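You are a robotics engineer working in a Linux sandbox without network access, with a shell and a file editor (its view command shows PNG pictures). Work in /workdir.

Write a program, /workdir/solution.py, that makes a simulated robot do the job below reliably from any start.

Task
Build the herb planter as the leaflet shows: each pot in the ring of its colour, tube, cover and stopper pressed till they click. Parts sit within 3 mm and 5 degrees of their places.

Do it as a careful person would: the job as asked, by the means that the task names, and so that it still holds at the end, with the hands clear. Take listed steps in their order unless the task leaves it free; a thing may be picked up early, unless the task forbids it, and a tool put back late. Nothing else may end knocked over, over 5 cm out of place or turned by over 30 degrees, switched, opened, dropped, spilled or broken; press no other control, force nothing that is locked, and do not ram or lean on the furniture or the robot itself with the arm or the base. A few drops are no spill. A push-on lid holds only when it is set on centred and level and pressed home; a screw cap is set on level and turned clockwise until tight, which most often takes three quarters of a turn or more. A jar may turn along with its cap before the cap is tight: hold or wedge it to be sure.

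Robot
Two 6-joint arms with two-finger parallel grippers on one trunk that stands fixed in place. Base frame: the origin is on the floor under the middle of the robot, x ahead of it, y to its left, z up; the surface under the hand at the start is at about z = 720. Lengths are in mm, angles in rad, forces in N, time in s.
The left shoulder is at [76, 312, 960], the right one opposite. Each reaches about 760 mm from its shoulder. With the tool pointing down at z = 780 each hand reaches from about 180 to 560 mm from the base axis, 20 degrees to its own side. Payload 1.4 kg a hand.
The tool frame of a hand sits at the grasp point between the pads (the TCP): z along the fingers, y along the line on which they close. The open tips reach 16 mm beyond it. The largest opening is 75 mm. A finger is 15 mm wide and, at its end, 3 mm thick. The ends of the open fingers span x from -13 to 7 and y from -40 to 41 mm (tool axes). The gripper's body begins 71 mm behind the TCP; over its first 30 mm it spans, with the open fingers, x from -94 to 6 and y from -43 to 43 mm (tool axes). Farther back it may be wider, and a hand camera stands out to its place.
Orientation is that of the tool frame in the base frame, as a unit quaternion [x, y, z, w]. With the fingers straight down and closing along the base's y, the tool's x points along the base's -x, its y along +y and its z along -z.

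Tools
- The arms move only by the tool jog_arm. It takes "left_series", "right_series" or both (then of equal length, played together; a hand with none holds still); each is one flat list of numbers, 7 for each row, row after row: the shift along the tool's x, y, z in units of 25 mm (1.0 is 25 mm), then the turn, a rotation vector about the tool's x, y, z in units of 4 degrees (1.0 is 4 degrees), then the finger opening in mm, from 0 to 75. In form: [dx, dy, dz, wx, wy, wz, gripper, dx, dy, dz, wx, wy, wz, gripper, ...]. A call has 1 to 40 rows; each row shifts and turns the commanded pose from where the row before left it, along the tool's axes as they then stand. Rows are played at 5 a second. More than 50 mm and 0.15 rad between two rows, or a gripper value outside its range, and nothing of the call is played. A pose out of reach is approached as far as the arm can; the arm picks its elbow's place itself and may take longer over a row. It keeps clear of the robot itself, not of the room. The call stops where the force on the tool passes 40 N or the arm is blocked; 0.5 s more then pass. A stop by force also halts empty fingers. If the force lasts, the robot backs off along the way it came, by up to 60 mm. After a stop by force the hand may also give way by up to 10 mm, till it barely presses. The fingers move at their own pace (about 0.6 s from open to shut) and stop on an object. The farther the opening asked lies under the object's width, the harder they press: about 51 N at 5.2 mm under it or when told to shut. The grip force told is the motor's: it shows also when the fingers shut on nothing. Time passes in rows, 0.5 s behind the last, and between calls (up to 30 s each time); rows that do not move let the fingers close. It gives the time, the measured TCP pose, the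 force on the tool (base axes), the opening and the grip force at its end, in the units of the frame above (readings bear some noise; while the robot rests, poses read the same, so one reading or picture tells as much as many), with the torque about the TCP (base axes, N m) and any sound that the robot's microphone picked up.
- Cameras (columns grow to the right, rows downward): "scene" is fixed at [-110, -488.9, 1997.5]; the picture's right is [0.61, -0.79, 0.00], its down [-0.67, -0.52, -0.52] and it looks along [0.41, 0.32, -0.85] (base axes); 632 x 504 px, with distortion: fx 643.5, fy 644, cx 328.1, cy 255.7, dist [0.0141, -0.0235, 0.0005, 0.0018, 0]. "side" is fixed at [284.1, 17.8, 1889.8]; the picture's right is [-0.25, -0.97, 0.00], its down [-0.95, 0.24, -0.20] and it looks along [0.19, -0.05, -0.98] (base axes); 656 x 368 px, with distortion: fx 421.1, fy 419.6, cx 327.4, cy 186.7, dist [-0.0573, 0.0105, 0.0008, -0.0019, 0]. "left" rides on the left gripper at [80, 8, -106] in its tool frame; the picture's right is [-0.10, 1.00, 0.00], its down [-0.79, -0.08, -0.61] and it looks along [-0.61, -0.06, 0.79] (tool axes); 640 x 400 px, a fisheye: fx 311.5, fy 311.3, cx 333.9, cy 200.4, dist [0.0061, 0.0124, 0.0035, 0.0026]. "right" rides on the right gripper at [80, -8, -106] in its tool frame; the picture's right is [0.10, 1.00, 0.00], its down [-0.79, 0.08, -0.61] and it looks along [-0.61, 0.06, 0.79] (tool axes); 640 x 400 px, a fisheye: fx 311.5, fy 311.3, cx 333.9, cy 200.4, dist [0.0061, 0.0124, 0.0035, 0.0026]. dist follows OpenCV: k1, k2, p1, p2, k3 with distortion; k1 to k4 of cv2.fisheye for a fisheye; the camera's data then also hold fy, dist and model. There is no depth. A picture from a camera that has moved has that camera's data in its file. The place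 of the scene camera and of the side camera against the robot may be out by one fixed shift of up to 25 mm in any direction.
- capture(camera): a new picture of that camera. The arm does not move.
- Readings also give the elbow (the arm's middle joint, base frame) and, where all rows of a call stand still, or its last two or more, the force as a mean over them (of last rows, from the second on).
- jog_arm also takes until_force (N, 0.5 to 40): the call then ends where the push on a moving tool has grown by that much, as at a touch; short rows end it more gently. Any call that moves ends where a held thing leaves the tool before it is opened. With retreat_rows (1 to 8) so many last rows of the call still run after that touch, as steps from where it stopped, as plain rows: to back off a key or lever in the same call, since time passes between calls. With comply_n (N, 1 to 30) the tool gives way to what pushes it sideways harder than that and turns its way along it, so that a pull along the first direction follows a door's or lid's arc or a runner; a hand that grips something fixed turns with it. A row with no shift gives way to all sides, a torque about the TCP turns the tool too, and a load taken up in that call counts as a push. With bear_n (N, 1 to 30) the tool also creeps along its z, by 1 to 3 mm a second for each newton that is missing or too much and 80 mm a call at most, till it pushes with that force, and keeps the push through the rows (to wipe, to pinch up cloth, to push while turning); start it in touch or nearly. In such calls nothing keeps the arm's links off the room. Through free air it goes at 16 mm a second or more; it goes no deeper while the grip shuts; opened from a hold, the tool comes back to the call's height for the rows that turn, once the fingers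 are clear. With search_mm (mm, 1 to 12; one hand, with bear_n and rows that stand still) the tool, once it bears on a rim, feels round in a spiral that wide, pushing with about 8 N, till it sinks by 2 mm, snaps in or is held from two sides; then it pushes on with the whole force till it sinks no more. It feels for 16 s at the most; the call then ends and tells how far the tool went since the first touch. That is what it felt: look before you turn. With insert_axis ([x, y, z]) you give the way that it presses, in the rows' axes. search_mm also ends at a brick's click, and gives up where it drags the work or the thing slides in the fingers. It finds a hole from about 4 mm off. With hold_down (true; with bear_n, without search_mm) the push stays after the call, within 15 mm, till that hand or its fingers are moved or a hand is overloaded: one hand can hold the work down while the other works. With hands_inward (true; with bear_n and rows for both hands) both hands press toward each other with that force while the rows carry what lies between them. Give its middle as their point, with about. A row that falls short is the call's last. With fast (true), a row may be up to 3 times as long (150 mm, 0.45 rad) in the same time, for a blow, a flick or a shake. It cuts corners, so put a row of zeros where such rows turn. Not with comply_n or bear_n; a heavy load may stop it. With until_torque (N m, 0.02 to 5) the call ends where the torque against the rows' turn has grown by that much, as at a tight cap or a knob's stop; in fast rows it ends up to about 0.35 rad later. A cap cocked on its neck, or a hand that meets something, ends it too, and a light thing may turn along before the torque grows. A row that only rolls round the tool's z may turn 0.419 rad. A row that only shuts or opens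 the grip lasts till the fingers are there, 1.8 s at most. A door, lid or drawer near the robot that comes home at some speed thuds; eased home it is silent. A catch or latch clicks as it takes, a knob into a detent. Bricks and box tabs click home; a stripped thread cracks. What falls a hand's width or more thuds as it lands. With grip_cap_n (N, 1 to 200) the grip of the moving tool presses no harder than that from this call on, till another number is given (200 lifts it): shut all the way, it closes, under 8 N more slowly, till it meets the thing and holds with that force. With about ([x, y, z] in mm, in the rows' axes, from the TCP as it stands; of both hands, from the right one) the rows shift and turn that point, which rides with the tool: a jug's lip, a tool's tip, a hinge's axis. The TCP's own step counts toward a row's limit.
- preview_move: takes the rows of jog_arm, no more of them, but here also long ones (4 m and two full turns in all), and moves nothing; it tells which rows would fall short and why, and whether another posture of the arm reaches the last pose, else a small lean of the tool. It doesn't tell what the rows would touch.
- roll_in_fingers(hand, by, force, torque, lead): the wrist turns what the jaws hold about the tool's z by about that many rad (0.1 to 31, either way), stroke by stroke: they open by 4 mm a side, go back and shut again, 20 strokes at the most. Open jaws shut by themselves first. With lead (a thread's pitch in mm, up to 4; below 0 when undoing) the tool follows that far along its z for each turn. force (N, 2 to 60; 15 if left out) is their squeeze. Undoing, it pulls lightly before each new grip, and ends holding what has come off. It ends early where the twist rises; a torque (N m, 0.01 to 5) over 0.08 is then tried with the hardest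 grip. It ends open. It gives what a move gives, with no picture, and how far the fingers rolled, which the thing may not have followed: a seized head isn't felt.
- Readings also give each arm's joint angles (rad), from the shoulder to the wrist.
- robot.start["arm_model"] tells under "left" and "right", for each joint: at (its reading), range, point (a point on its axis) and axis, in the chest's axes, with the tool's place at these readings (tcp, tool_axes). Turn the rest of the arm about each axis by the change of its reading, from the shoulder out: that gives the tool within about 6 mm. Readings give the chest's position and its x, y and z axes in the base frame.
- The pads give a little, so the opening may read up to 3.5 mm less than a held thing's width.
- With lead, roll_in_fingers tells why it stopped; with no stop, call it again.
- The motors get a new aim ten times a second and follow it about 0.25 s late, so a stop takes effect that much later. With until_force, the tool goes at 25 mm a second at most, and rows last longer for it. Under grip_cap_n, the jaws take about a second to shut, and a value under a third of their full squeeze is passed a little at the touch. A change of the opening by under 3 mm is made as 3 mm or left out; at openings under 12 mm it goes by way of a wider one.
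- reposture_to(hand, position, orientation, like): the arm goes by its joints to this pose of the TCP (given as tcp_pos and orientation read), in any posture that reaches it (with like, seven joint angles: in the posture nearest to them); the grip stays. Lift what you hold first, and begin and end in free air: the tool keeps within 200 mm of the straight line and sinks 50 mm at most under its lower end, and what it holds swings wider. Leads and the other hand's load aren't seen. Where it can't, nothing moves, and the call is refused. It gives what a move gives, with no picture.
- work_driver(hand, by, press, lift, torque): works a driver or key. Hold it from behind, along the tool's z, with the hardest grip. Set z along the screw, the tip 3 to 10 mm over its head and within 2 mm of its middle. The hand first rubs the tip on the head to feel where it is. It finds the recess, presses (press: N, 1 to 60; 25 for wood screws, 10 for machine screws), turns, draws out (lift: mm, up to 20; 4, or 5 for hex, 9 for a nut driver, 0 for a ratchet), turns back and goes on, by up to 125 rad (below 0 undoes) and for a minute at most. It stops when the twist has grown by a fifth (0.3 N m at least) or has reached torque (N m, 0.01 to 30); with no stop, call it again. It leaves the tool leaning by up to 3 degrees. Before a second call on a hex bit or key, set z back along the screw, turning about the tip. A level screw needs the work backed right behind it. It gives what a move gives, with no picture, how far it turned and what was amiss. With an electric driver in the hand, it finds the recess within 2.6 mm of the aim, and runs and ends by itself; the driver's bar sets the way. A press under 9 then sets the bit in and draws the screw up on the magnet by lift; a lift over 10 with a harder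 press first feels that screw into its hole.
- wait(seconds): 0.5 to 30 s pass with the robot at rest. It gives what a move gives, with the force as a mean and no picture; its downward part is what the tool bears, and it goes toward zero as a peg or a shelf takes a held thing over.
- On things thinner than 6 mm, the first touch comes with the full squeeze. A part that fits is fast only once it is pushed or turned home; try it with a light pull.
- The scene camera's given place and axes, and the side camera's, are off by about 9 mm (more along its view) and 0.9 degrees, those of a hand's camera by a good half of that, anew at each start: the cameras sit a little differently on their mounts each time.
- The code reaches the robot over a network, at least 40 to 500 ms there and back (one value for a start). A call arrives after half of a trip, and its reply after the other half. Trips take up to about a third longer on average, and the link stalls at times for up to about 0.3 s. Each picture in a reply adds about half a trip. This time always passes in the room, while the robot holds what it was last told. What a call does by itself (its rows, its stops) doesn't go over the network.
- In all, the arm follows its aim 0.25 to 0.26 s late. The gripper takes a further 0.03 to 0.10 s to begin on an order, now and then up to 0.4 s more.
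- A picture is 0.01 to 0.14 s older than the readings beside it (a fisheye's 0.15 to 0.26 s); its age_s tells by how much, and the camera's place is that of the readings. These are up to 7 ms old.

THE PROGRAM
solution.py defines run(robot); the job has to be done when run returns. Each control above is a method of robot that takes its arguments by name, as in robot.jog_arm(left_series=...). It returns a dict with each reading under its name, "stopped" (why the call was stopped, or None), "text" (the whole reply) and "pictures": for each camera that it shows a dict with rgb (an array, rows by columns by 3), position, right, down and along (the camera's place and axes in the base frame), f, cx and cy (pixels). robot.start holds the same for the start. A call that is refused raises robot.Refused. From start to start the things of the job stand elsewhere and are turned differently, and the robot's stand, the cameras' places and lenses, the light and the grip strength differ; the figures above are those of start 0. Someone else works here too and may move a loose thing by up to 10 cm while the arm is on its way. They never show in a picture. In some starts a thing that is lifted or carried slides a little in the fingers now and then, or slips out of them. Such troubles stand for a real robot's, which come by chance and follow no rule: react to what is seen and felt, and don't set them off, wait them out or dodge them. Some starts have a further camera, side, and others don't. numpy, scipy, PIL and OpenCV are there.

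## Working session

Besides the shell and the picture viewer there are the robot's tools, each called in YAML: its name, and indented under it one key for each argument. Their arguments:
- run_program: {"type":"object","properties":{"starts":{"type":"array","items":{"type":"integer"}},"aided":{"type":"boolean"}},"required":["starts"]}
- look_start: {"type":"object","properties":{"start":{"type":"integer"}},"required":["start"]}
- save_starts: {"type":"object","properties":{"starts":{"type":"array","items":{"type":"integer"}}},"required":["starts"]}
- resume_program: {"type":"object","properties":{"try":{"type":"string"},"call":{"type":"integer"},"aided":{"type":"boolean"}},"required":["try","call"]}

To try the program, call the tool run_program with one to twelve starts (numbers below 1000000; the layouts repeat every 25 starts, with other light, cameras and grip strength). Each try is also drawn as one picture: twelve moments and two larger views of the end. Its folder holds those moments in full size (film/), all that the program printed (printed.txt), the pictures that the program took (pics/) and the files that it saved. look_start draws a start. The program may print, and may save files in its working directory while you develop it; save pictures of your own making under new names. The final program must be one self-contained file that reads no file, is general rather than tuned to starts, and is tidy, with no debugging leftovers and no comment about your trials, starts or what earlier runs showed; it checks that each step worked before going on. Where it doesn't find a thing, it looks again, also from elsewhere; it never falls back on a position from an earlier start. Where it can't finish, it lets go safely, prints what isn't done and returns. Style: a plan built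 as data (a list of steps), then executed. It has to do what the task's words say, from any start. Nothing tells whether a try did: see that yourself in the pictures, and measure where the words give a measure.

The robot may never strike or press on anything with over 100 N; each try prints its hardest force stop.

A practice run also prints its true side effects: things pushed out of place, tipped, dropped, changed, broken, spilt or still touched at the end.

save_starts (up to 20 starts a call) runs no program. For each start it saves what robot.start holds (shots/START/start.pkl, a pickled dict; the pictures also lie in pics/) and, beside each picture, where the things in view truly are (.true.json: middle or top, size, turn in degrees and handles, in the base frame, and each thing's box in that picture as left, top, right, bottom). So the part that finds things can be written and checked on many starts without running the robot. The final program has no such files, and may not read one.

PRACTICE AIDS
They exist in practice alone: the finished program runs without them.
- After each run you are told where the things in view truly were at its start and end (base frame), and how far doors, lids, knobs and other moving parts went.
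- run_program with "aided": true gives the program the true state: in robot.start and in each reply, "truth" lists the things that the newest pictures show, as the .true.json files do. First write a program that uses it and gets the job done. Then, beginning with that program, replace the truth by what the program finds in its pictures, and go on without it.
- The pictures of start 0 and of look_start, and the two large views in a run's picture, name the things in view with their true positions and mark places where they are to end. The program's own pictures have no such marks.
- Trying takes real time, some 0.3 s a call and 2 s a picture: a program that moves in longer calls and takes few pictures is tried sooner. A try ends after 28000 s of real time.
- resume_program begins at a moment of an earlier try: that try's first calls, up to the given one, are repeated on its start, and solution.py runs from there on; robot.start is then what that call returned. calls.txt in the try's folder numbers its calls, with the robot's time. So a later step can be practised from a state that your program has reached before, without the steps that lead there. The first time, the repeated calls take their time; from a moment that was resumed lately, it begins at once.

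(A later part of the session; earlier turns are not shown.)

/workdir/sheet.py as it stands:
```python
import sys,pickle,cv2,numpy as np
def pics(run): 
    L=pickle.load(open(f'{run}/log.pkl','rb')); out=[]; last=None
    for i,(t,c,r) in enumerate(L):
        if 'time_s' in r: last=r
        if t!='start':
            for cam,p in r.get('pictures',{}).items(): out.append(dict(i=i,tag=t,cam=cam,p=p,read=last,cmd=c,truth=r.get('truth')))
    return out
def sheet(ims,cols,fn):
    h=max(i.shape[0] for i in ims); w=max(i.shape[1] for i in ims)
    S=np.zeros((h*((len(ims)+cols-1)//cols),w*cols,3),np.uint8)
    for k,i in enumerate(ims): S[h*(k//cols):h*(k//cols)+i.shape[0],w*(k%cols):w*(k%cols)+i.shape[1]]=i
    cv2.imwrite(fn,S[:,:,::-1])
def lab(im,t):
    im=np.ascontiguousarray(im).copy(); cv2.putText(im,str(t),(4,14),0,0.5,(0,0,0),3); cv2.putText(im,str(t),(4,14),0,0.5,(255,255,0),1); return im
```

```bash
cd /workdir && cat ba5.py | head -60; python - <<'E'
from sheet import *
import pickle
print(pickle.load(open('cal.pkl','rb')))
P=pics('runs/009_start22')
def g(i):
    im=P[i]['p']['rgb'][130:400,110:560].astype(float); im=255*(im/255)**.55
    print(P[i]['read'][P[i]['cam']+'_gripper_width'])
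    return lab(cv2.resize(im.astype(np.uint8),None,fx=1.6,fy=1.6,interpolation=cv2.INTER_CUBIC),i)
sheet([g(i) for i in (0,2,3,4)],2,'v/a.jpg')
E
```

```text
from vis import *
import pickle
from scipy.optimize import least_squares
out,M0=pickle.load(open('cal.pkl','rb')); h='right'
for run,(D,data) in out.items():
  for use in ((0,0,0),(1,0,0),(1,1,0),(1,1,1)):
    def cor(x,c,g,cm): return c+.01*(x[:6]+use[0]*x[15:21]*g+use[1]*x[21:27]*np.tanh(g/.1)+use[2]*x[27:33]*np.sign(cm-c))
    def res(x):
        o=[]
        for c,C,g,cm in data:
            E=inv(D@pose(Rz(x[13]*.01),[x[12],x[14],0])@C)@fk(h,cor(x,c,g,cm))@twist(x[6:12]*[1,1,1,.01,.01,.01])@M0[h]
            o+=[E[:3,3],rotvec(E[:3,:3])*250]
        return np.r_[np.concatenate(o),x[:12]*.1,x[12:15],x[15:]*.1]
    r=least_squares(res,np.zeros(33),loss='soft_l1'); x=r.x; e=r.fun[:6*len(data)].reshape(-1,6)
    print(run,use,'rms',e.std(0),'off',x[:6]*.573,'mount',x[6:9],x[9:12]*.573); print('    flex',x[15:21]*.573,'play',x[21:27]*.573,'dir',x[27:]*.573)
({'009_start22': (array([[ 1.74524064e-02,  9.99847695e-01,  0.00000000e+00,
         3.80000000e+02],
       [-9.99847695e-01,  1.74524064e-02,  0.00000000e+00,
        -3.07000000e+02],
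       [ 0.00000000e+00,  0.00000000e+00,  1.00000000e+00,
         7.42000000e+02],
       [ 0.00000000e+00,  0.00000000e+00,  0.00000000e+00,
         1.00000000e+00]]), [(array([ 0.133     ,  0.288     ,  0.24920367, -0.53979633, -0.03320367,
       -1.312     ]), array([[-4.34954693e-01,  6.79348260e-01,  5.91016376e-01,
        -1.62757954e+02],
       [ 9.00274653e-01,  3.15049247e-01,  3.00415581e-01,
        -3.91834990e+01],
       [ 1.78875377e-02,  6.62744230e-01, -7.48632167e-01,
         2.52415047e+02],
       [ 0.00000000e+00,  0.00000000e+00,  0.00000000e+00,
         1.00000000e+00]]), array([0.00000000e+00, 7.16337918e+00, 4.84622142e+00, 1.36109081e-01,
       1.56320204e-02, 6.35180353e-19]), array([ 0.13577206,  0.29811058,  0.23893861, -0.54723437, -0.0394184 ,
       -1.31786914])), (array([-0.113     ,  0.41      ,  0.14520367, -0.58279633, -0.07120367,
       -1.127     ]), array([[-3.80722180e-01,  6.68028660e-01,  6.39365569e-01,
        -7.75130382e+01],
       [ 9.24686774e-01,  2.73375926e-01,  2.64990515e-01,
         1.20840773e+00],
       [ 2.23410445e-03,  6.92100652e-01, -7.21797545e-01,
         2.33527229e+02],
       [ 0.00000000e+00,  0.00000000e+00,  0.00000000e+00,
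         1.00000000e+00]]), array([ 0.00000000e+00,  8.11032290e+00,  4.85846960e+00,  1.71460535e-01,
        3.34873096e-02, -3.08927106e-18]), array([-0.11887881,  0.42575593,  0.1304009 , -0.59712787, -0.08392581,
       -1.11596403])), (array([ 0.384     ,  0.201     ,  0.15220367, -0.36279633, -0.19020367,
        1.712     ]), array([[ 5.46717665e-01, -7.59979260e-01, -3.51470226e-01,
        -1.80043999e+01],
       [-8.37271788e-01, -4.91830877e-01, -2.38910738e-01,
         4.56124214e+01],
       [ 8.70329650e-03,  4.24892825e-01, -9.05201823e-01,
         3.38655667e+02],
       [ 0.00000000e+00,  0.00000000e+00,  0.00000000e+00,
         1.00000000e+00]]), array([ 0.00000000e+00,  6.63238063e+00,  5.00364246e+00,  1.45945257e-01,
        8.90199584e-02, -1.73740273e-17]), array([ 0.38900952,  0.18039526,  0.14186649, -0.35322263, -0.20385668,
        1.72260107])), (array([-0.243     ,  0.171     ,  0.36120367, -0.52679633, -0.04720367,
       -1.23      ]), array([[-1.59599324e-01,  7.32869380e-01,  6.61385309e-01,
        -5.46778281e+01],
       [ 9.87170186e-01,  1.21743191e-01,  1.03313207e-01,
        -4.29724219e+01],
       [-4.80407218e-03,  6.69388577e-01, -7.42896933e-01,
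         2.59255867e+02],
       [ 0.00000000e+00,  0.00000000e+00,  0.00000000e+00,
         1.00000000e+00]]), array([ 0.00000000e+00,  6.22925882e+00,  4.84103018e+00,  1.24770781e-01,
        2.22186873e-02, -8.72343046e-18]), array([-0.2494029 ,  0.14830237,  0.38147628, -0.54169394, -0.03501017,
       -1.24267823])), (array([-0.33      ,  0.684     , -0.34079633, -0.26479633,  0.42079633,
        1.758     ]), array([[-9.97725062e-02, -4.96035349e-01, -8.62551088e-01,
         2.18927185e+02],
       [-9.93439816e-01,  9.74798371e-04,  1.14352004e-01,
         7.43690388e+01],
       [-5.58818231e-02,  8.68301780e-01, -4.92878525e-01,
         2.17174153e+02],
       [ 0.00000000e+00,  0.00000000e+00,  0.00000000e+00,
         1.00000000e+00]]), array([ 0.00000000e+00,  1.00402760e+01,  4.88525241e+00,  2.42135234e-02,
       -1.91757617e-01, -2.13209003e-17]), array([-0.33953578,  0.6996325 , -0.35336916, -0.2595152 ,  0.43505811,
        1.77428441])), (array([ 0.103     ,  0.724     , -0.34179633, -0.33479633,  0.03279633,
       -0.419     ]), array([[-9.66109171e-01,  2.05788737e-01,  1.55833456e-01,
        -9.14093181e+01],
       [ 2.58106092e-01,  7.78964755e-01,  5.71485045e-01,
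        -2.41834575e+00],
       [-3.78358416e-03,  5.92338507e-01, -8.05680320e-01,
         2.45682316e+02],
       [ 0.00000000e+00,  0.00000000e+00,  0.00000000e+00,
         1.00000000e+00]]), array([ 0.00000000e+00,  1.03141294e+01,  4.91038207e+00,  6.51213293e-02,
       -1.54230185e-02, -4.56360636e-18]), array([ 0.10547246,  0.74308727, -0.34111191, -0.35071624,  0.0234758 ,
       -0.42910617])), (array([ 0.094     ,  0.248     ,  0.34420367, -0.65479633,  0.14279633,
        1.084     ]), array([[-3.19934804e-01, -6.66789817e-01, -6.73077307e-01,
         6.42019790e+01],
       [-9.46596964e-01,  1.95008976e-01,  2.56759978e-01,
        -3.86924609e+01],
       [-3.99488221e-02,  7.19279389e-01, -6.93571375e-01,
         2.33156518e+02],
       [ 0.00000000e+00,  0.00000000e+00,  0.00000000e+00,
         1.00000000e+00]]), array([ 0.00000000e+00,  6.85781247e+00,  4.85530476e+00,  2.20545843e-01,
       -6.68804270e-02,  4.29481426e-18]), array([ 0.08579644,  0.22975022,  0.36004262, -0.66900109,  0.15638601,
        1.09947556])), (array([ 0.103     ,  0.51      , -0.21079633, -0.39079633, -0.09420367,
       -0.904     ]), array([[-7.32027072e-01,  4.68002777e-01,  4.95085616e-01,
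        -1.30452905e+02],
       [ 6.81193699e-01,  4.91542131e-01,  5.42550900e-01,
         4.69005099e+00],
       [ 1.05598888e-02,  7.34411148e-01, -6.78622689e-01,
         2.79516495e+02],
       [ 0.00000000e+00,  0.00000000e+00,  0.00000000e+00,
         1.00000000e+00]]), array([ 0.00000000e+00,  9.11385614e+00,  5.13130811e+00,  2.61344159e-01,
        4.41073838e-02, -1.06652771e-17]), array([ 0.11101405,  0.5272168 , -0.22664243, -0.38278961, -0.10659168,
       -0.91178719])), (array([ 0.325     ,  0.59      , -0.05279633, -0.15879633, -0.05420367,
        0.096     ]), array([[-8.80200884e-01, -4.60115708e-01, -1.16361244e-01,
        -7.32417408e+01],
       [-4.73767845e-01,  8.37313254e-01,  2.72856270e-01,
        -8.31459071e+01],
       [-2.81146435e-02,  2.95296546e-01, -9.54991894e-01,
         2.76036864e+02],
       [ 0.00000000e+00,  0.00000000e+00,  0.00000000e+00,
         1.00000000e+00]]), array([ 0.00000000e+00,  8.84852543e+00,  4.30973443e+00, -4.00377911e-01,
        2.37061384e-02,  2.20465621e-17]), array([ 0.33083411,  0.60383789, -0.03258109, -0.15221937, -0.04595085,
        0.10276374])), (array([-0.408     ,  0.183     ,  0.10620367, -0.29879633,  0.34879633,
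       -1.623     ]), array([[ 3.85316573e-01,  8.69165299e-01,  3.09972291e-01,
        -3.57330234e+00],
       [ 9.22085025e-01, -3.75728370e-01, -9.26682188e-02,
         2.76932405e+01],
       [ 3.59213837e-02,  3.21527408e-01, -9.46218674e-01,
         3.70966555e+02],
       [ 0.00000000e+00,  0.00000000e+00,  0.00000000e+00,
         1.00000000e+00]]), array([ 0.00000000e+00,  6.50102720e+00,  5.01643269e+00,  1.45754729e-01,
       -1.60923775e-01, -4.12798819e-17]), array([-0.41224574,  0.16255401,  0.1245903 , -0.30995272,  0.362695  ,
       -1.6350052 ])), (array([ 0.34      ,  0.173     ,  0.44120367, -0.56579633, -0.08720367,
        1.234     ]), array([[ 6.36705181e-02, -8.51949785e-01, -5.19738040e-01,
         2.01153069e+01],
       [-9.97829686e-01, -6.31098158e-02, -1.87901181e-02,
        -4.20773262e+01],
       [-1.67923348e-02,  5.19806421e-01, -8.54119021e-01,
         2.63170683e+02],
       [ 0.00000000e+00,  0.00000000e+00,  0.00000000e+00,
         1.00000000e+00]]), array([0.00000000e+00, 6.06875621e+00, 4.66445235e+00, 6.37736485e-02,
       4.09624024e-02, 4.46905510e-18]), array([ 0.34788931,  0.15570469,  0.45526651, -0.57603528, -0.10270543,
        1.24225674])), (array([-0.665     ,  0.384     ,  0.26520367, -0.72779633,  0.47479633,
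       -1.747     ]), array([[ 6.93454661e-01,  7.00663080e-01,  1.67904384e-01,
         1.16749240e+02],
       [ 7.18970445e-01, -6.88108286e-01, -9.79208185e-02,
         5.41176073e+01],
       [ 4.69268957e-02,  1.88621938e-01, -9.80927944e-01,
         2.85868178e+02],
       [ 0.00000000e+00,  0.00000000e+00,  0.00000000e+00,
         1.00000000e+00]]), array([ 0.00000000e+00,  7.83735665e+00,  4.78110907e+00,  2.39230802e-01,
       -2.14601749e-01,  2.17199071e-19]), array([-0.6729974 ,  0.39885853,  0.25362664, -0.74183167,  0.49323578,
       -1.75779192])), (array([-0.37      ,  0.379     ,  0.25820367, -0.65579633,  0.02579633,
        0.346     ]), array([[-9.99412918e-01, -3.22168297e-02, -1.16573936e-02,
         1.17393027e+02],
       [-3.20534665e-02,  7.59067619e-01,  6.50222212e-01,
        -1.18309881e+02],
       [-1.20993482e-02,  6.50214139e-01, -7.59654645e-01,
         2.21966962e+02],
       [ 0.00000000e+00,  0.00000000e+00,  0.00000000e+00,
         1.00000000e+00]]), array([ 0.00000000e+00,  7.73982266e+00,  4.72143251e+00,  1.58763602e-01,
       -1.21435280e-02,  3.74641600e-18]), array([-0.3668726 ,  0.35339562,  0.26015028, -0.65350133,  0.0150572 ,
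        0.36020344])), (array([ 0.703     ,  0.209     ,  0.50420367, -0.60779633, -0.57120367,
        1.37      ]), array([[ 5.53265145e-01, -8.31935425e-01, -4.22034189e-02,
        -8.49837561e+01],
       [-8.32988381e-01, -5.52865493e-01, -2.16818553e-02,
        -3.24972996e+01],
       [-5.29491048e-03,  4.71507724e-02, -9.98873750e-01,
         3.03190952e+02],
       [ 0.00000000e+00,  0.00000000e+00,  0.00000000e+00,
         1.00000000e+00]]), array([ 0.00000000e+00,  6.10308344e+00,  4.41044803e+00, -9.57835263e-03,
        2.53165965e-01,  2.64983341e-17]), array([ 0.71074506,  0.18893948,  0.52594862, -0.60541291, -0.59176807,
        1.3762486 ])), (array([ 0.12      ,  0.281     ,  0.19020367, -0.44679633, -0.17420367,
       -1.721     ]), array([[-3.63438531e-02,  6.56908651e-01,  7.53093719e-01,
        -1.59751208e+02],
       [ 9.99092285e-01,  7.12854491e-03,  4.19975092e-02,
         1.35377828e+01],
       [ 2.22200647e-02,  7.53936475e-01, -6.56571443e-01,
         2.55541394e+02],
       [ 0.00000000e+00,  0.00000000e+00,  0.00000000e+00,
         1.00000000e+00]]), array([0.00000000e+00, 7.14203853e+00, 4.87969110e+00, 9.79744079e-02,
       8.15904582e-02, 2.13966865e-17]), array([ 0.11611746,  0.28891926,  0.18060437, -0.44364261, -0.16203499,
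       -1.72990181])), (array([ 0.168     ,  0.15      ,  0.30020367, -0.48879633, -0.04520367,
       -0.55      ]), array([[-9.45560885e-01,  2.09831973e-01,  2.48767272e-01,
        -1.03106401e+02],
       [ 3.23000484e-01,  6.98591474e-01,  6.38467414e-01,
        -1.28355503e+02],
       [-3.98158181e-02,  6.84061763e-01, -7.28336602e-01,
         2.77459526e+02],
       [ 0.00000000e+00,  0.00000000e+00,  0.00000000e+00,
         1.00000000e+00]]), array([0.00000000e+00, 6.20627251e+00, 4.98715682e+00, 1.87011074e-01,
       2.12624135e-02, 3.10624475e-18]), array([ 0.17259063,  0.12532464,  0.32287738, -0.50734627, -0.03521372,
       -0.53641714])), (array([ 0.34      ,  0.384     ,  0.13220367, -0.68979633, -0.30720367,
       -1.021     ]), array([[-7.87881261e-01,  2.91695691e-01,  5.42362187e-01,
        -1.92552266e+02],
       [ 6.15271918e-01,  4.10246253e-01,  6.73155613e-01,
        -4.01961427e+01],
       [-2.61454637e-02,  8.64066916e-01, -5.02697503e-01,
         2.17071487e+02],
       [ 0.00000000e+00,  0.00000000e+00,  0.00000000e+00,
         1.00000000e+00]]), array([ 0.00000000e+00,  8.16286277e+00,  5.10661518e+00,  3.71478249e-01,
        1.40251421e-01, -2.62215193e-17]), array([ 0.34317762,  0.40041775,  0.11338329, -0.70285943, -0.32385804,
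       -1.02943525])), (array([ 0.332     ,  0.335     , -0.11179633, -0.23179633, -0.25820367,
       -1.426     ]), array([[-5.06310734e-01,  4.97301240e-01,  7.04514667e-01,
        -2.17242177e+02],
       [ 8.62122943e-01,  3.10694619e-01,  4.00266018e-01,
        -3.30801196e+01],
       [-1.98361286e-02,  8.10037240e-01, -5.86042829e-01,
         3.03357191e+02],
       [ 0.00000000e+00,  0.00000000e+00,  0.00000000e+00,
         1.00000000e+00]]), array([ 0.00000000e+00,  7.68975026e+00,  5.00765269e+00,  1.44476308e-01,
        1.20232032e-01, -3.43437337e-17]), array([ 0.32200536,  0.3177932 , -0.12237269, -0.22837699, -0.24521607,
       -1.43581877])), (array([-0.021     ,  0.421     ,  0.09920367, -0.56579633,  0.05079633,
        1.157     ]), array([[-3.61976367e-01, -7.23336110e-01, -5.88011889e-01,
         1.07638424e+02],
       [-9.30096964e-01,  2.38028827e-01,  2.79753312e-01,
         4.02731459e+00],
       [-6.23918920e-02,  6.48172160e-01, -7.58933530e-01,
         2.46634969e+02],
       [ 0.00000000e+00,  0.00000000e+00,  0.00000000e+00,
         1.00000000e+00]]), array([ 0.00000000e+00,  8.26136341e+00,  4.92740795e+00,  1.96876946e-01,
       -2.38838444e-02,  9.73657571e-19]), array([-0.02889463,  0.43356582,  0.12192297, -0.5827909 ,  0.06414069,
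        1.16803011])), (array([-0.099     , -0.113     ,  0.57820367, -0.48379633, -0.02420367,
       -1.288     ]), array([[-2.41228373e-01,  7.33246788e-01,  6.35734237e-01,
        -1.05774899e+02],
       [ 9.70097151e-01,  1.64075295e-01,  1.78859763e-01,
        -1.09441919e+02],
       [ 2.68400640e-02,  6.59870022e-01, -7.50900236e-01,
         2.79257806e+02],
       [ 0.00000000e+00,  0.00000000e+00,  0.00000000e+00,
         1.00000000e+00]]), array([0.00000000e+00, 4.02606869e+00, 4.94596163e+00, 1.58763951e-01,
       1.13939433e-02, 6.96297755e-19]), array([-0.10060399, -0.12971189,  0.59894434, -0.47856893, -0.03436996,
       -1.30549333])), (array([-0.145     ,  0.265     ,  0.33320367, -0.70679633,  0.10279633,
        0.75      ]), array([[-7.83289381e-01, -4.54593120e-01, -4.24031652e-01,
         1.05512165e+02],
       [-6.19812938e-01,  5.18586093e-01,  5.88982501e-01,
        -8.45890184e+01],
       [-4.78504747e-02,  7.24164042e-01, -6.87965677e-01,
         2.29431093e+02],
       [ 0.00000000e+00,  0.00000000e+00,  0.00000000e+00,
         1.00000000e+00]]), array([ 0.00000000e+00,  7.04735897e+00,  4.91070421e+00,  2.85018114e-01,
       -4.80349090e-02, -6.85737146e-18]), array([-0.15282831,  0.27862864,  0.31885024, -0.72207341,  0.11963026,
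        0.76128817])), (array([ 0.321     ,  0.26      ,  0.33720367, -0.70479633, -0.47620367,
       -1.312     ]), array([[-5.59819570e-01,  3.08112626e-01,  7.69200012e-01,
< truncated lines 235-325 >
...944234e-01,
         2.57519396e+02],
       [ 0.00000000e+00,  0.00000000e+00,  0.00000000e+00,
         1.00000000e+00]]), array([ 0.00000000e+00,  5.78277049e+00,  4.88719955e+00,  1.60172665e-01,
        2.03335141e-02, -5.09802370e-18]), array([-0.33374699,  0.10981444,  0.42538983, -0.55002749, -0.03388192,
       -1.15829159])), (array([-0.391     ,  0.654     , -0.29479633, -0.26179633,  0.41579633,
        1.827     ]), array([[ 1.61001482e-01, -4.60097717e-01, -8.73148678e-01,
         1.85207886e+02],
       [-9.86842233e-01, -8.83706554e-02, -1.35399536e-01,
         1.28732233e+02],
       [-1.48637036e-02,  8.83459517e-01, -4.68271665e-01,
         2.09771595e+02],
       [ 0.00000000e+00,  0.00000000e+00,  0.00000000e+00,
         1.00000000e+00]]), array([ 0.00000000e+00,  9.81635361e+00,  4.85330711e+00, -2.15189735e-03,
       -1.89295559e-01, -4.13824567e-17]), array([-0.39932452,  0.67179023, -0.30613762, -0.25146498,  0.42905903,
        1.83979333])), (array([ 0.452     ,  0.52      , -0.02779633, -0.14879633, -0.31920367,
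        0.744     ]), array([[-1.42081804e-02, -9.82923496e-01, -1.83465332e-01,
        -5.84676696e+01],
       [-9.97507614e-01,  2.66160656e-02, -6.53463403e-02,
        -1.39243922e+01],
       [ 6.91135786e-02,  1.82079613e-01, -9.80851838e-01,
         3.06045309e+02],
       [ 0.00000000e+00,  0.00000000e+00,  0.00000000e+00,
         1.00000000e+00]]), array([ 0.00000000e+00,  8.47015264e+00,  4.41660646e+00, -3.44572515e-01,
        1.39139421e-01,  2.30207025e-17]), array([ 0.44925862,  0.4904339 , -0.00975049, -0.13586172, -0.33131377,
        0.73593129])), (array([ 0.068     ,  0.646     , -0.19379633, -0.39079633,  0.01079633,
       -0.374     ]), array([[-9.99405054e-01, -3.05193171e-02,  1.60657848e-02,
        -8.80857520e+01],
       [-1.66382641e-02,  8.34651878e-01,  5.50526485e-01,
        -1.49239744e+01],
       [-3.02110298e-02,  5.49931644e-01, -8.34663094e-01,
         2.40004366e+02],
       [ 0.00000000e+00,  0.00000000e+00,  0.00000000e+00,
         1.00000000e+00]]), array([ 0.00000000e+00,  9.75476682e+00,  4.84367576e+00,  4.51940858e-02,
       -5.07409369e-03, -3.60938899e-18]), array([ 0.06053964,  0.66354321, -0.20673786, -0.40454464,  0.02115073,
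       -0.38422237])), (array([ 0.028     ,  0.19      ,  0.41520367, -0.65479633,  0.15179633,
        1.155     ]), array([[-6.14454978e-02, -6.91652356e-01, -7.19612026e-01,
         6.46140841e+01],
       [-9.97725918e-01,  6.25737812e-02,  2.50502518e-02,
        -1.33227300e+01],
       [ 2.77027798e-02,  7.19514795e-01, -6.93924359e-01,
         2.25643528e+02],
       [ 0.00000000e+00,  0.00000000e+00,  0.00000000e+00,
         1.00000000e+00]]), array([ 0.00000000e+00,  6.35787557e+00,  4.81716546e+00,  2.02274766e-01,
       -7.11161278e-02, -8.99135049e-18]), array([ 0.02189698,  0.16725737,  0.43605993, -0.67231984,  0.16111863,
        1.16401138])), (array([ 0.056     ,  0.433     , -0.09279633, -0.43779633, -0.09220367,
       -0.855     ]), array([[-8.81606993e-01,  3.12509894e-01,  3.53704222e-01,
        -1.24003020e+02],
       [ 4.70959544e-01,  6.31815853e-01,  6.15634499e-01,
        -1.52341126e+01],
       [-3.10840630e-02,  7.09328058e-01, -7.04192791e-01,
         2.72326255e+02],
       [ 0.00000000e+00,  0.00000000e+00,  0.00000000e+00,
         1.00000000e+00]]), array([ 0.00000000e+00,  8.55474004e+00,  5.13167902e+00,  2.69732411e-01,
        4.31490720e-02, -9.15434733e-18]), array([ 0.06254825,  0.44849375, -0.10905686, -0.42672003, -0.10248835,
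       -0.86323023])), (array([ 0.284     ,  0.515     ,  0.08420367, -0.21679633, -0.07320367,
        0.129     ]), array([[-7.36909179e-01, -6.52228771e-01, -1.77658358e-01,
        -5.22746890e+01],
       [-6.75854513e-01,  7.16156083e-01,  1.74187089e-01,
        -8.37889716e+01],
       [ 1.36212829e-02,  2.48431268e-01, -9.68553749e-01,
         2.72613842e+02],
       [ 0.00000000e+00,  0.00000000e+00,  0.00000000e+00,
         1.00000000e+00]]), array([ 0.00000000e+00,  8.23663075e+00,  4.21853342e+00, -4.05624341e-01,
        3.19517780e-02, -7.54272830e-18]), array([ 0.29051343,  0.52120384,  0.09899267, -0.20315615, -0.06232166,
        0.13966594])), (array([-0.485     ,  0.169     ,  0.12720367, -0.27379633,  0.35079633,
       -1.541     ]), array([[ 1.40794850e-01,  9.36628264e-01,  3.20787009e-01,
        -1.49095067e+01],
       [ 9.90018097e-01, -1.31101444e-01, -5.17356746e-02,
         3.07352464e+01],
       [-6.40145515e-03,  3.24869060e-01, -9.45737339e-01,
         3.59984820e+02],
       [ 0.00000000e+00,  0.00000000e+00,  0.00000000e+00,
         1.00000000e+00]]), array([ 0.00000000e+00,  6.34366065e+00,  4.97151280e+00,  1.01283510e-01,
       -1.61775288e-01,  4.30289423e-17]), array([-0.49629994,  0.14846124,  0.14090604, -0.28023149,  0.36327003,
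       -1.54509075])), (array([ 0.293     ,  0.094     ,  0.53220367, -0.58079633, -0.09620367,
        1.283     ]), array([[ 3.15222449e-01, -8.19119130e-01, -4.79248014e-01,
         2.26207708e+01],
       [-9.47258558e-01, -2.40836854e-01, -2.11420986e-01,
        -2.55920175e+01],
       [ 5.77583899e-02,  5.20616424e-01, -8.51834789e-01,
         2.54883455e+02],
       [ 0.00000000e+00,  0.00000000e+00,  0.00000000e+00,
         1.00000000e+00]]), array([0.00000000e+00, 5.41492518e+00, 4.64920238e+00, 6.80524880e-02,
       4.51839202e-02, 1.80772450e-18]), array([ 0.29634112,  0.07110431,  0.55058232, -0.59210541, -0.10436839,
        1.29405556])), (array([-0.738     ,  0.391     ,  0.25520367, -0.68779633,  0.48179633,
       -1.665     ]), array([[ 4.91697906e-01,  8.51543862e-01,  1.81951149e-01,
         9.44000207e+01],
       [ 8.70688291e-01, -4.83589817e-01, -8.96815937e-02,
         8.32293131e+01],
       [ 1.16219124e-02,  2.02518987e-01, -9.79209370e-01,
         2.74373605e+02],
       [ 0.00000000e+00,  0.00000000e+00,  0.00000000e+00,
         1.00000000e+00]]), array([ 0.00000000e+00,  7.84529085e+00,  4.73617143e+00,  1.89034071e-01,
       -2.18003792e-01,  4.75582552e-17]), array([-0.74790014,  0.41173409,  0.23406708, -0.69470841,  0.49841291,
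       -1.67283192])), (array([-0.445     ,  0.353     ,  0.27720367, -0.66979633,  0.02579633,
        0.421     ]), array([[-9.57552495e-01, -2.14425894e-01, -1.92651903e-01,
         1.39282715e+02],
       [-2.87913569e-01,  7.44143089e-01,  6.02790876e-01,
        -7.39645498e+01],
       [ 1.41066099e-02,  6.32671004e-01, -7.74292196e-01,
         2.19903584e+02],
       [ 0.00000000e+00,  0.00000000e+00,  0.00000000e+00,
         1.00000000e+00]]), array([ 0.00000000e+00,  7.58326478e+00,  4.76292827e+00,  1.88434717e-01,
       -1.21361088e-02, -7.07315027e-18]), array([-0.44213163,  0.32775695,  0.29541822, -0.66188625,  0.01801801,
        0.43541452])), (array([ 0.686     ,  0.112     ,  0.62520367, -0.63879633, -0.57420367,
        1.388     ]), array([[ 7.33630085e-01, -6.79431729e-01,  1.26263328e-02,
        -7.66607143e+01],
       [-6.74754947e-01, -7.30531871e-01, -1.05018793e-01,
        -3.65628690e+01],
       [ 8.05770385e-02,  6.85252654e-02, -9.94390079e-01,
         2.92327786e+02],
       [ 0.00000000e+00,  0.00000000e+00,  0.00000000e+00,
         1.00000000e+00]]), array([ 0.00000000e+00,  5.28136524e+00,  4.36957872e+00, -5.80646929e-05,
        2.54528748e-01,  2.52316828e-17]), array([ 0.69213817,  0.09091019,  0.63970035, -0.63360102, -0.59368577,
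        1.39856288])), (array([ 0.068     ,  0.209     ,  0.27920367, -0.47479633, -0.17420367,
       -1.665     ]), array([[-2.94281281e-01,  6.15960735e-01,  7.30746811e-01,
        -1.54626023e+02],
       [ 9.55083554e-01,  2.17412490e-01,  2.01363390e-01,
        -2.10144279e+01],
       [-3.48415419e-02,  7.57181737e-01, -6.52274393e-01,
         2.47599687e+02],
       [ 0.00000000e+00,  0.00000000e+00,  0.00000000e+00,
         1.00000000e+00]]), array([ 0.00000000e+00,  6.57140219e+00,  4.87876678e+00,  1.13513699e-01,
        8.16074314e-02, -2.25498319e-17]), array([ 0.0570876 ,  0.21720155,  0.27159944, -0.47260782, -0.16327709,
       -1.67009538])), (array([ 0.298     ,  0.302     ,  0.24820367, -0.73779633, -0.30920367,
       -1.004     ]), array([[-9.07407993e-01,  1.61982885e-01,  3.87778647e-01,
        -1.73327102e+02],
       [ 4.14094170e-01,  5.01996614e-01,  7.59292709e-01,
        -6.88796909e+01],
       [-7.16711445e-02,  8.49565150e-01, -5.22591908e-01,
         2.11687135e+02],
       [ 0.00000000e+00,  0.00000000e+00,  0.00000000e+00,
         1.00000000e+00]]), array([0.00000000e+00, 7.51032546e+00, 5.08389037e+00, 3.90311074e-01,
       1.40775010e-01, 2.47874897e-17]), array([ 0.30378278,  0.31428513,  0.23318111, -0.74933417, -0.31620563,
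       -0.98872327])), (array([ 0.291     ,  0.248     ,  0.01020367, -0.27779633, -0.25520367,
       -1.386     ]), array([[-7.08215024e-01,  3.75531213e-01,  5.97835921e-01,
        -1.97225985e+02],
       [ 7.01225429e-01,  4.72448416e-01,  5.33924520e-01,
        -7.17393663e+01],
       [-8.19413109e-02,  7.97351116e-01, -5.97927102e-01,
         2.94870021e+02],
       [ 0.00000000e+00,  0.00000000e+00,  0.00000000e+00,
         1.00000000e+00]]), array([ 0.00000000e+00,  7.03218624e+00,  5.02967852e+00,  1.59882486e-01,
        1.18847305e-01, -8.40159719e-19]), array([ 0.27851686,  0.22549175, -0.00402418, -0.26526237, -0.24354729,
       -1.39103133])), (array([-0.079     ,  0.363     ,  0.19220367, -0.59679633,  0.05579633,
        1.215     ]), array([[-1.12075666e-01, -7.52547868e-01, -6.48930468e-01,
         9.70091055e+01],
       [-9.93695409e-01,  8.67902831e-02,  7.09709813e-02,
         3.61928274e+01],
       [ 2.91179837e-03,  6.52793347e-01, -7.57530440e-01,
         2.36359925e+02],
       [ 0.00000000e+00,  0.00000000e+00,  0.00000000e+00,
         1.00000000e+00]]), array([ 0.00000000e+00,  7.77498547e+00,  4.87824152e+00,  1.91232454e-01,
       -2.62370332e-02,  7.95124868e-18]), array([-0.08910678,  0.37796658,  0.20174721, -0.60310249,  0.06566709,
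        1.22834996])), (array([-0.215     ,  0.26      ,  0.35920367, -0.71779633,  0.11479633,
        0.84      ]), array([[-5.80214497e-01, -5.70891700e-01, -5.80890527e-01,
         1.15812186e+02],
       [-8.14420899e-01,  4.13987963e-01,  4.06611074e-01,
        -3.78246595e+01],
       [ 8.35079840e-03,  7.09011025e-01, -7.05147949e-01,
         2.19403650e+02],
       [ 0.00000000e+00,  0.00000000e+00,  0.00000000e+00,
         1.00000000e+00]]), array([ 0.00000000e+00,  6.96090415e+00,  4.86364204e+00,  2.71019994e-01,
       -5.36747137e-02,  4.10423926e-18]), array([-0.22463834,  0.23538485,  0.37406668, -0.72516102,  0.12824137,
        0.83313155])), (array([ 0.278     ,  0.182     ,  0.43120367, -0.73679633, -0.47620367,
       -1.265     ]), array([[-7.47756845e-01,  1.93550050e-01,  6.35136268e-01,
        -1.56069033e+02],
       [ 6.56159724e-01,  3.61721392e-01,  6.62277926e-01,
        -7.92445305e+01],
       [-1.01558449e-01,  9.11973691e-01, -3.97479394e-01,
         1.91816981e+02],
       [ 0.00000000e+00,  0.00000000e+00,  0.00000000e+00,
         1.00000000e+00]]), array([ 0.00000000e+00,  6.37856703e+00,  4.90199503e+00,  2.99718796e-01,
        2.14208896e-01, -5.92694891e-18]), array([ 0.28185742,  0.15792742,  0.4423166 , -0.74358068, -0.48592818,
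       -1.27107515])), (array([-0.429     , -0.066     ,  0.66720367, -0.62279633,  0.07479633,
       -1.672     ]), array([[ 2.06311276e-01,  8.01348791e-01,  5.61494233e-01,
        -3.55727654e+01],
       [ 9.78463399e-01, -1.65022742e-01, -1.24003513e-01,
        -3.22449758e+01],
       [-6.71074685e-03,  5.74984878e-01, -8.18136514e-01,
         2.52354262e+02],
       [ 0.00000000e+00,  0.00000000e+00,  0.00000000e+00,
         1.00000000e+00]]), array([ 0.00000000e+00,  4.24603218e+00,  4.78406910e+00,  1.62981882e-01,
       -3.51790612e-02,  9.87458091e-18]), array([-0.44545609, -0.07733825,  0.67298565, -0.6051098 ,  0.09095845,
       -1.67459854])), (array([ 0.161     ,  0.538     , -0.10279633, -0.48179633, -0.29820367,
       -1.443     ]), array([[-5.59062295e-01,  4.42912727e-01,  7.00912024e-01,
        -1.90335087e+02],
       [ 8.27510987e-01,  3.50797742e-01,  4.38368008e-01,
         3.18644797e+01],
       [-5.17195855e-02,  8.25087426e-01, -5.62632939e-01,
         2.19365481e+02],
       [ 0.00000000e+00,  0.00000000e+00,  0.00000000e+00,
         1.00000000e+00]]), array([0.00000000e+00, 9.18967705e+00, 5.00936043e+00, 1.97346631e-01,
       1.38196116e-01, 3.32445824e-17]), array([ 0.16423141,  0.55059175, -0.12326409, -0.46884621, -0.31061943,
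       -1.43570843])), (array([ 0.459     ,  0.347     ,  0.30320367, -0.35479633, -0.34920367,
        0.846     ]), array([[ 9.30243294e-02, -9.77986336e-01, -1.86786512e-01,
        -2.89446429e+01],
       [-9.94038909e-01, -8.05101183e-02, -7.35171250e-02,
        -4.24118875e+01],
       [ 5.68605395e-02,  1.92511942e-01, -9.79645870e-01,
         2.84572088e+02],
       [ 0.00000000e+00,  0.00000000e+00,  0.00000000e+00,
         1.00000000e+00]]), array([ 0.00000000e+00,  7.03675529e+00,  4.26239910e+00, -2.77717051e-01,
        1.54132666e-01, -4.03923879e-17]), array([ 0.46747154,  0.32184316,  0.31391074, -0.33801703, -0.36420004,
        0.85967926])), (array([-0.663     ,  0.29      ,  0.20420367, -0.55879633,  0.38779633,
        1.285     ]), array([[-5.77033859e-01, -3.92332087e-01, -7.16315195e-01,
         2.43199854e+02],
       [-8.15670359e-01,  3.21293022e-01,  4.81095271e-01,
        -4.61643296e+01],
       [ 4.13979619e-02,  8.61885333e-01, -5.05410607e-01,
         2.21471596e+02],
       [ 0.00000000e+00,  0.00000000e+00,  0.00000000e+00,
         1.00000000e+00]]), array([ 0.00000000e+00,  7.31331168e+00,  4.98051457e+00,  2.21401223e-01,
       -1.77691612e-01,  5.41255229e-19]), array([-0.66597051,  0.2741076 ,  0.18121206, -0.56767611,  0.40458598,
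        1.29164292])), (array([-0.314     ,  0.105     ,  0.20220367, -0.44179633,  0.28579633,
        1.077     ]), array([[-4.58618837e-01, -5.05900116e-01, -7.30570897e-01,
         1.44173436e+02],
       [-8.88548577e-01,  2.72405501e-01,  3.69156699e-01,
        -4.01987652e+01],
       [ 1.22551143e-02,  8.18449947e-01, -5.74447122e-01,
         2.86403252e+02],
       [ 0.00000000e+00,  0.00000000e+00,  0.00000000e+00,
         1.00000000e+00]]), array([ 0.00000000e+00,  6.04294850e+00,  5.18793203e+00,  3.18889919e-01,
       -1.31550635e-01,  5.93567479e-17]), array([-0.30800328,  0.09092166,  0.17924507, -0.42079362,  0.28061959,
        1.06946962]))])}, {'right': array([[ 9.90179425e-02, -7.86567370e-01, -6.09513921e-01,
         7.95000000e+01],
       [ 9.95085313e-01,  7.87713562e-02,  6.00024391e-02,
        -7.70000000e+00],
       [ 8.16277427e-04, -6.12459669e-01,  7.90501415e-01,
        -1.06300000e+02],
       [ 0.00000000e+00,  0.00000000e+00,  0.00000000e+00,
         1.00000000e+00]])})
74.9
25.0
0.0
74.9
```

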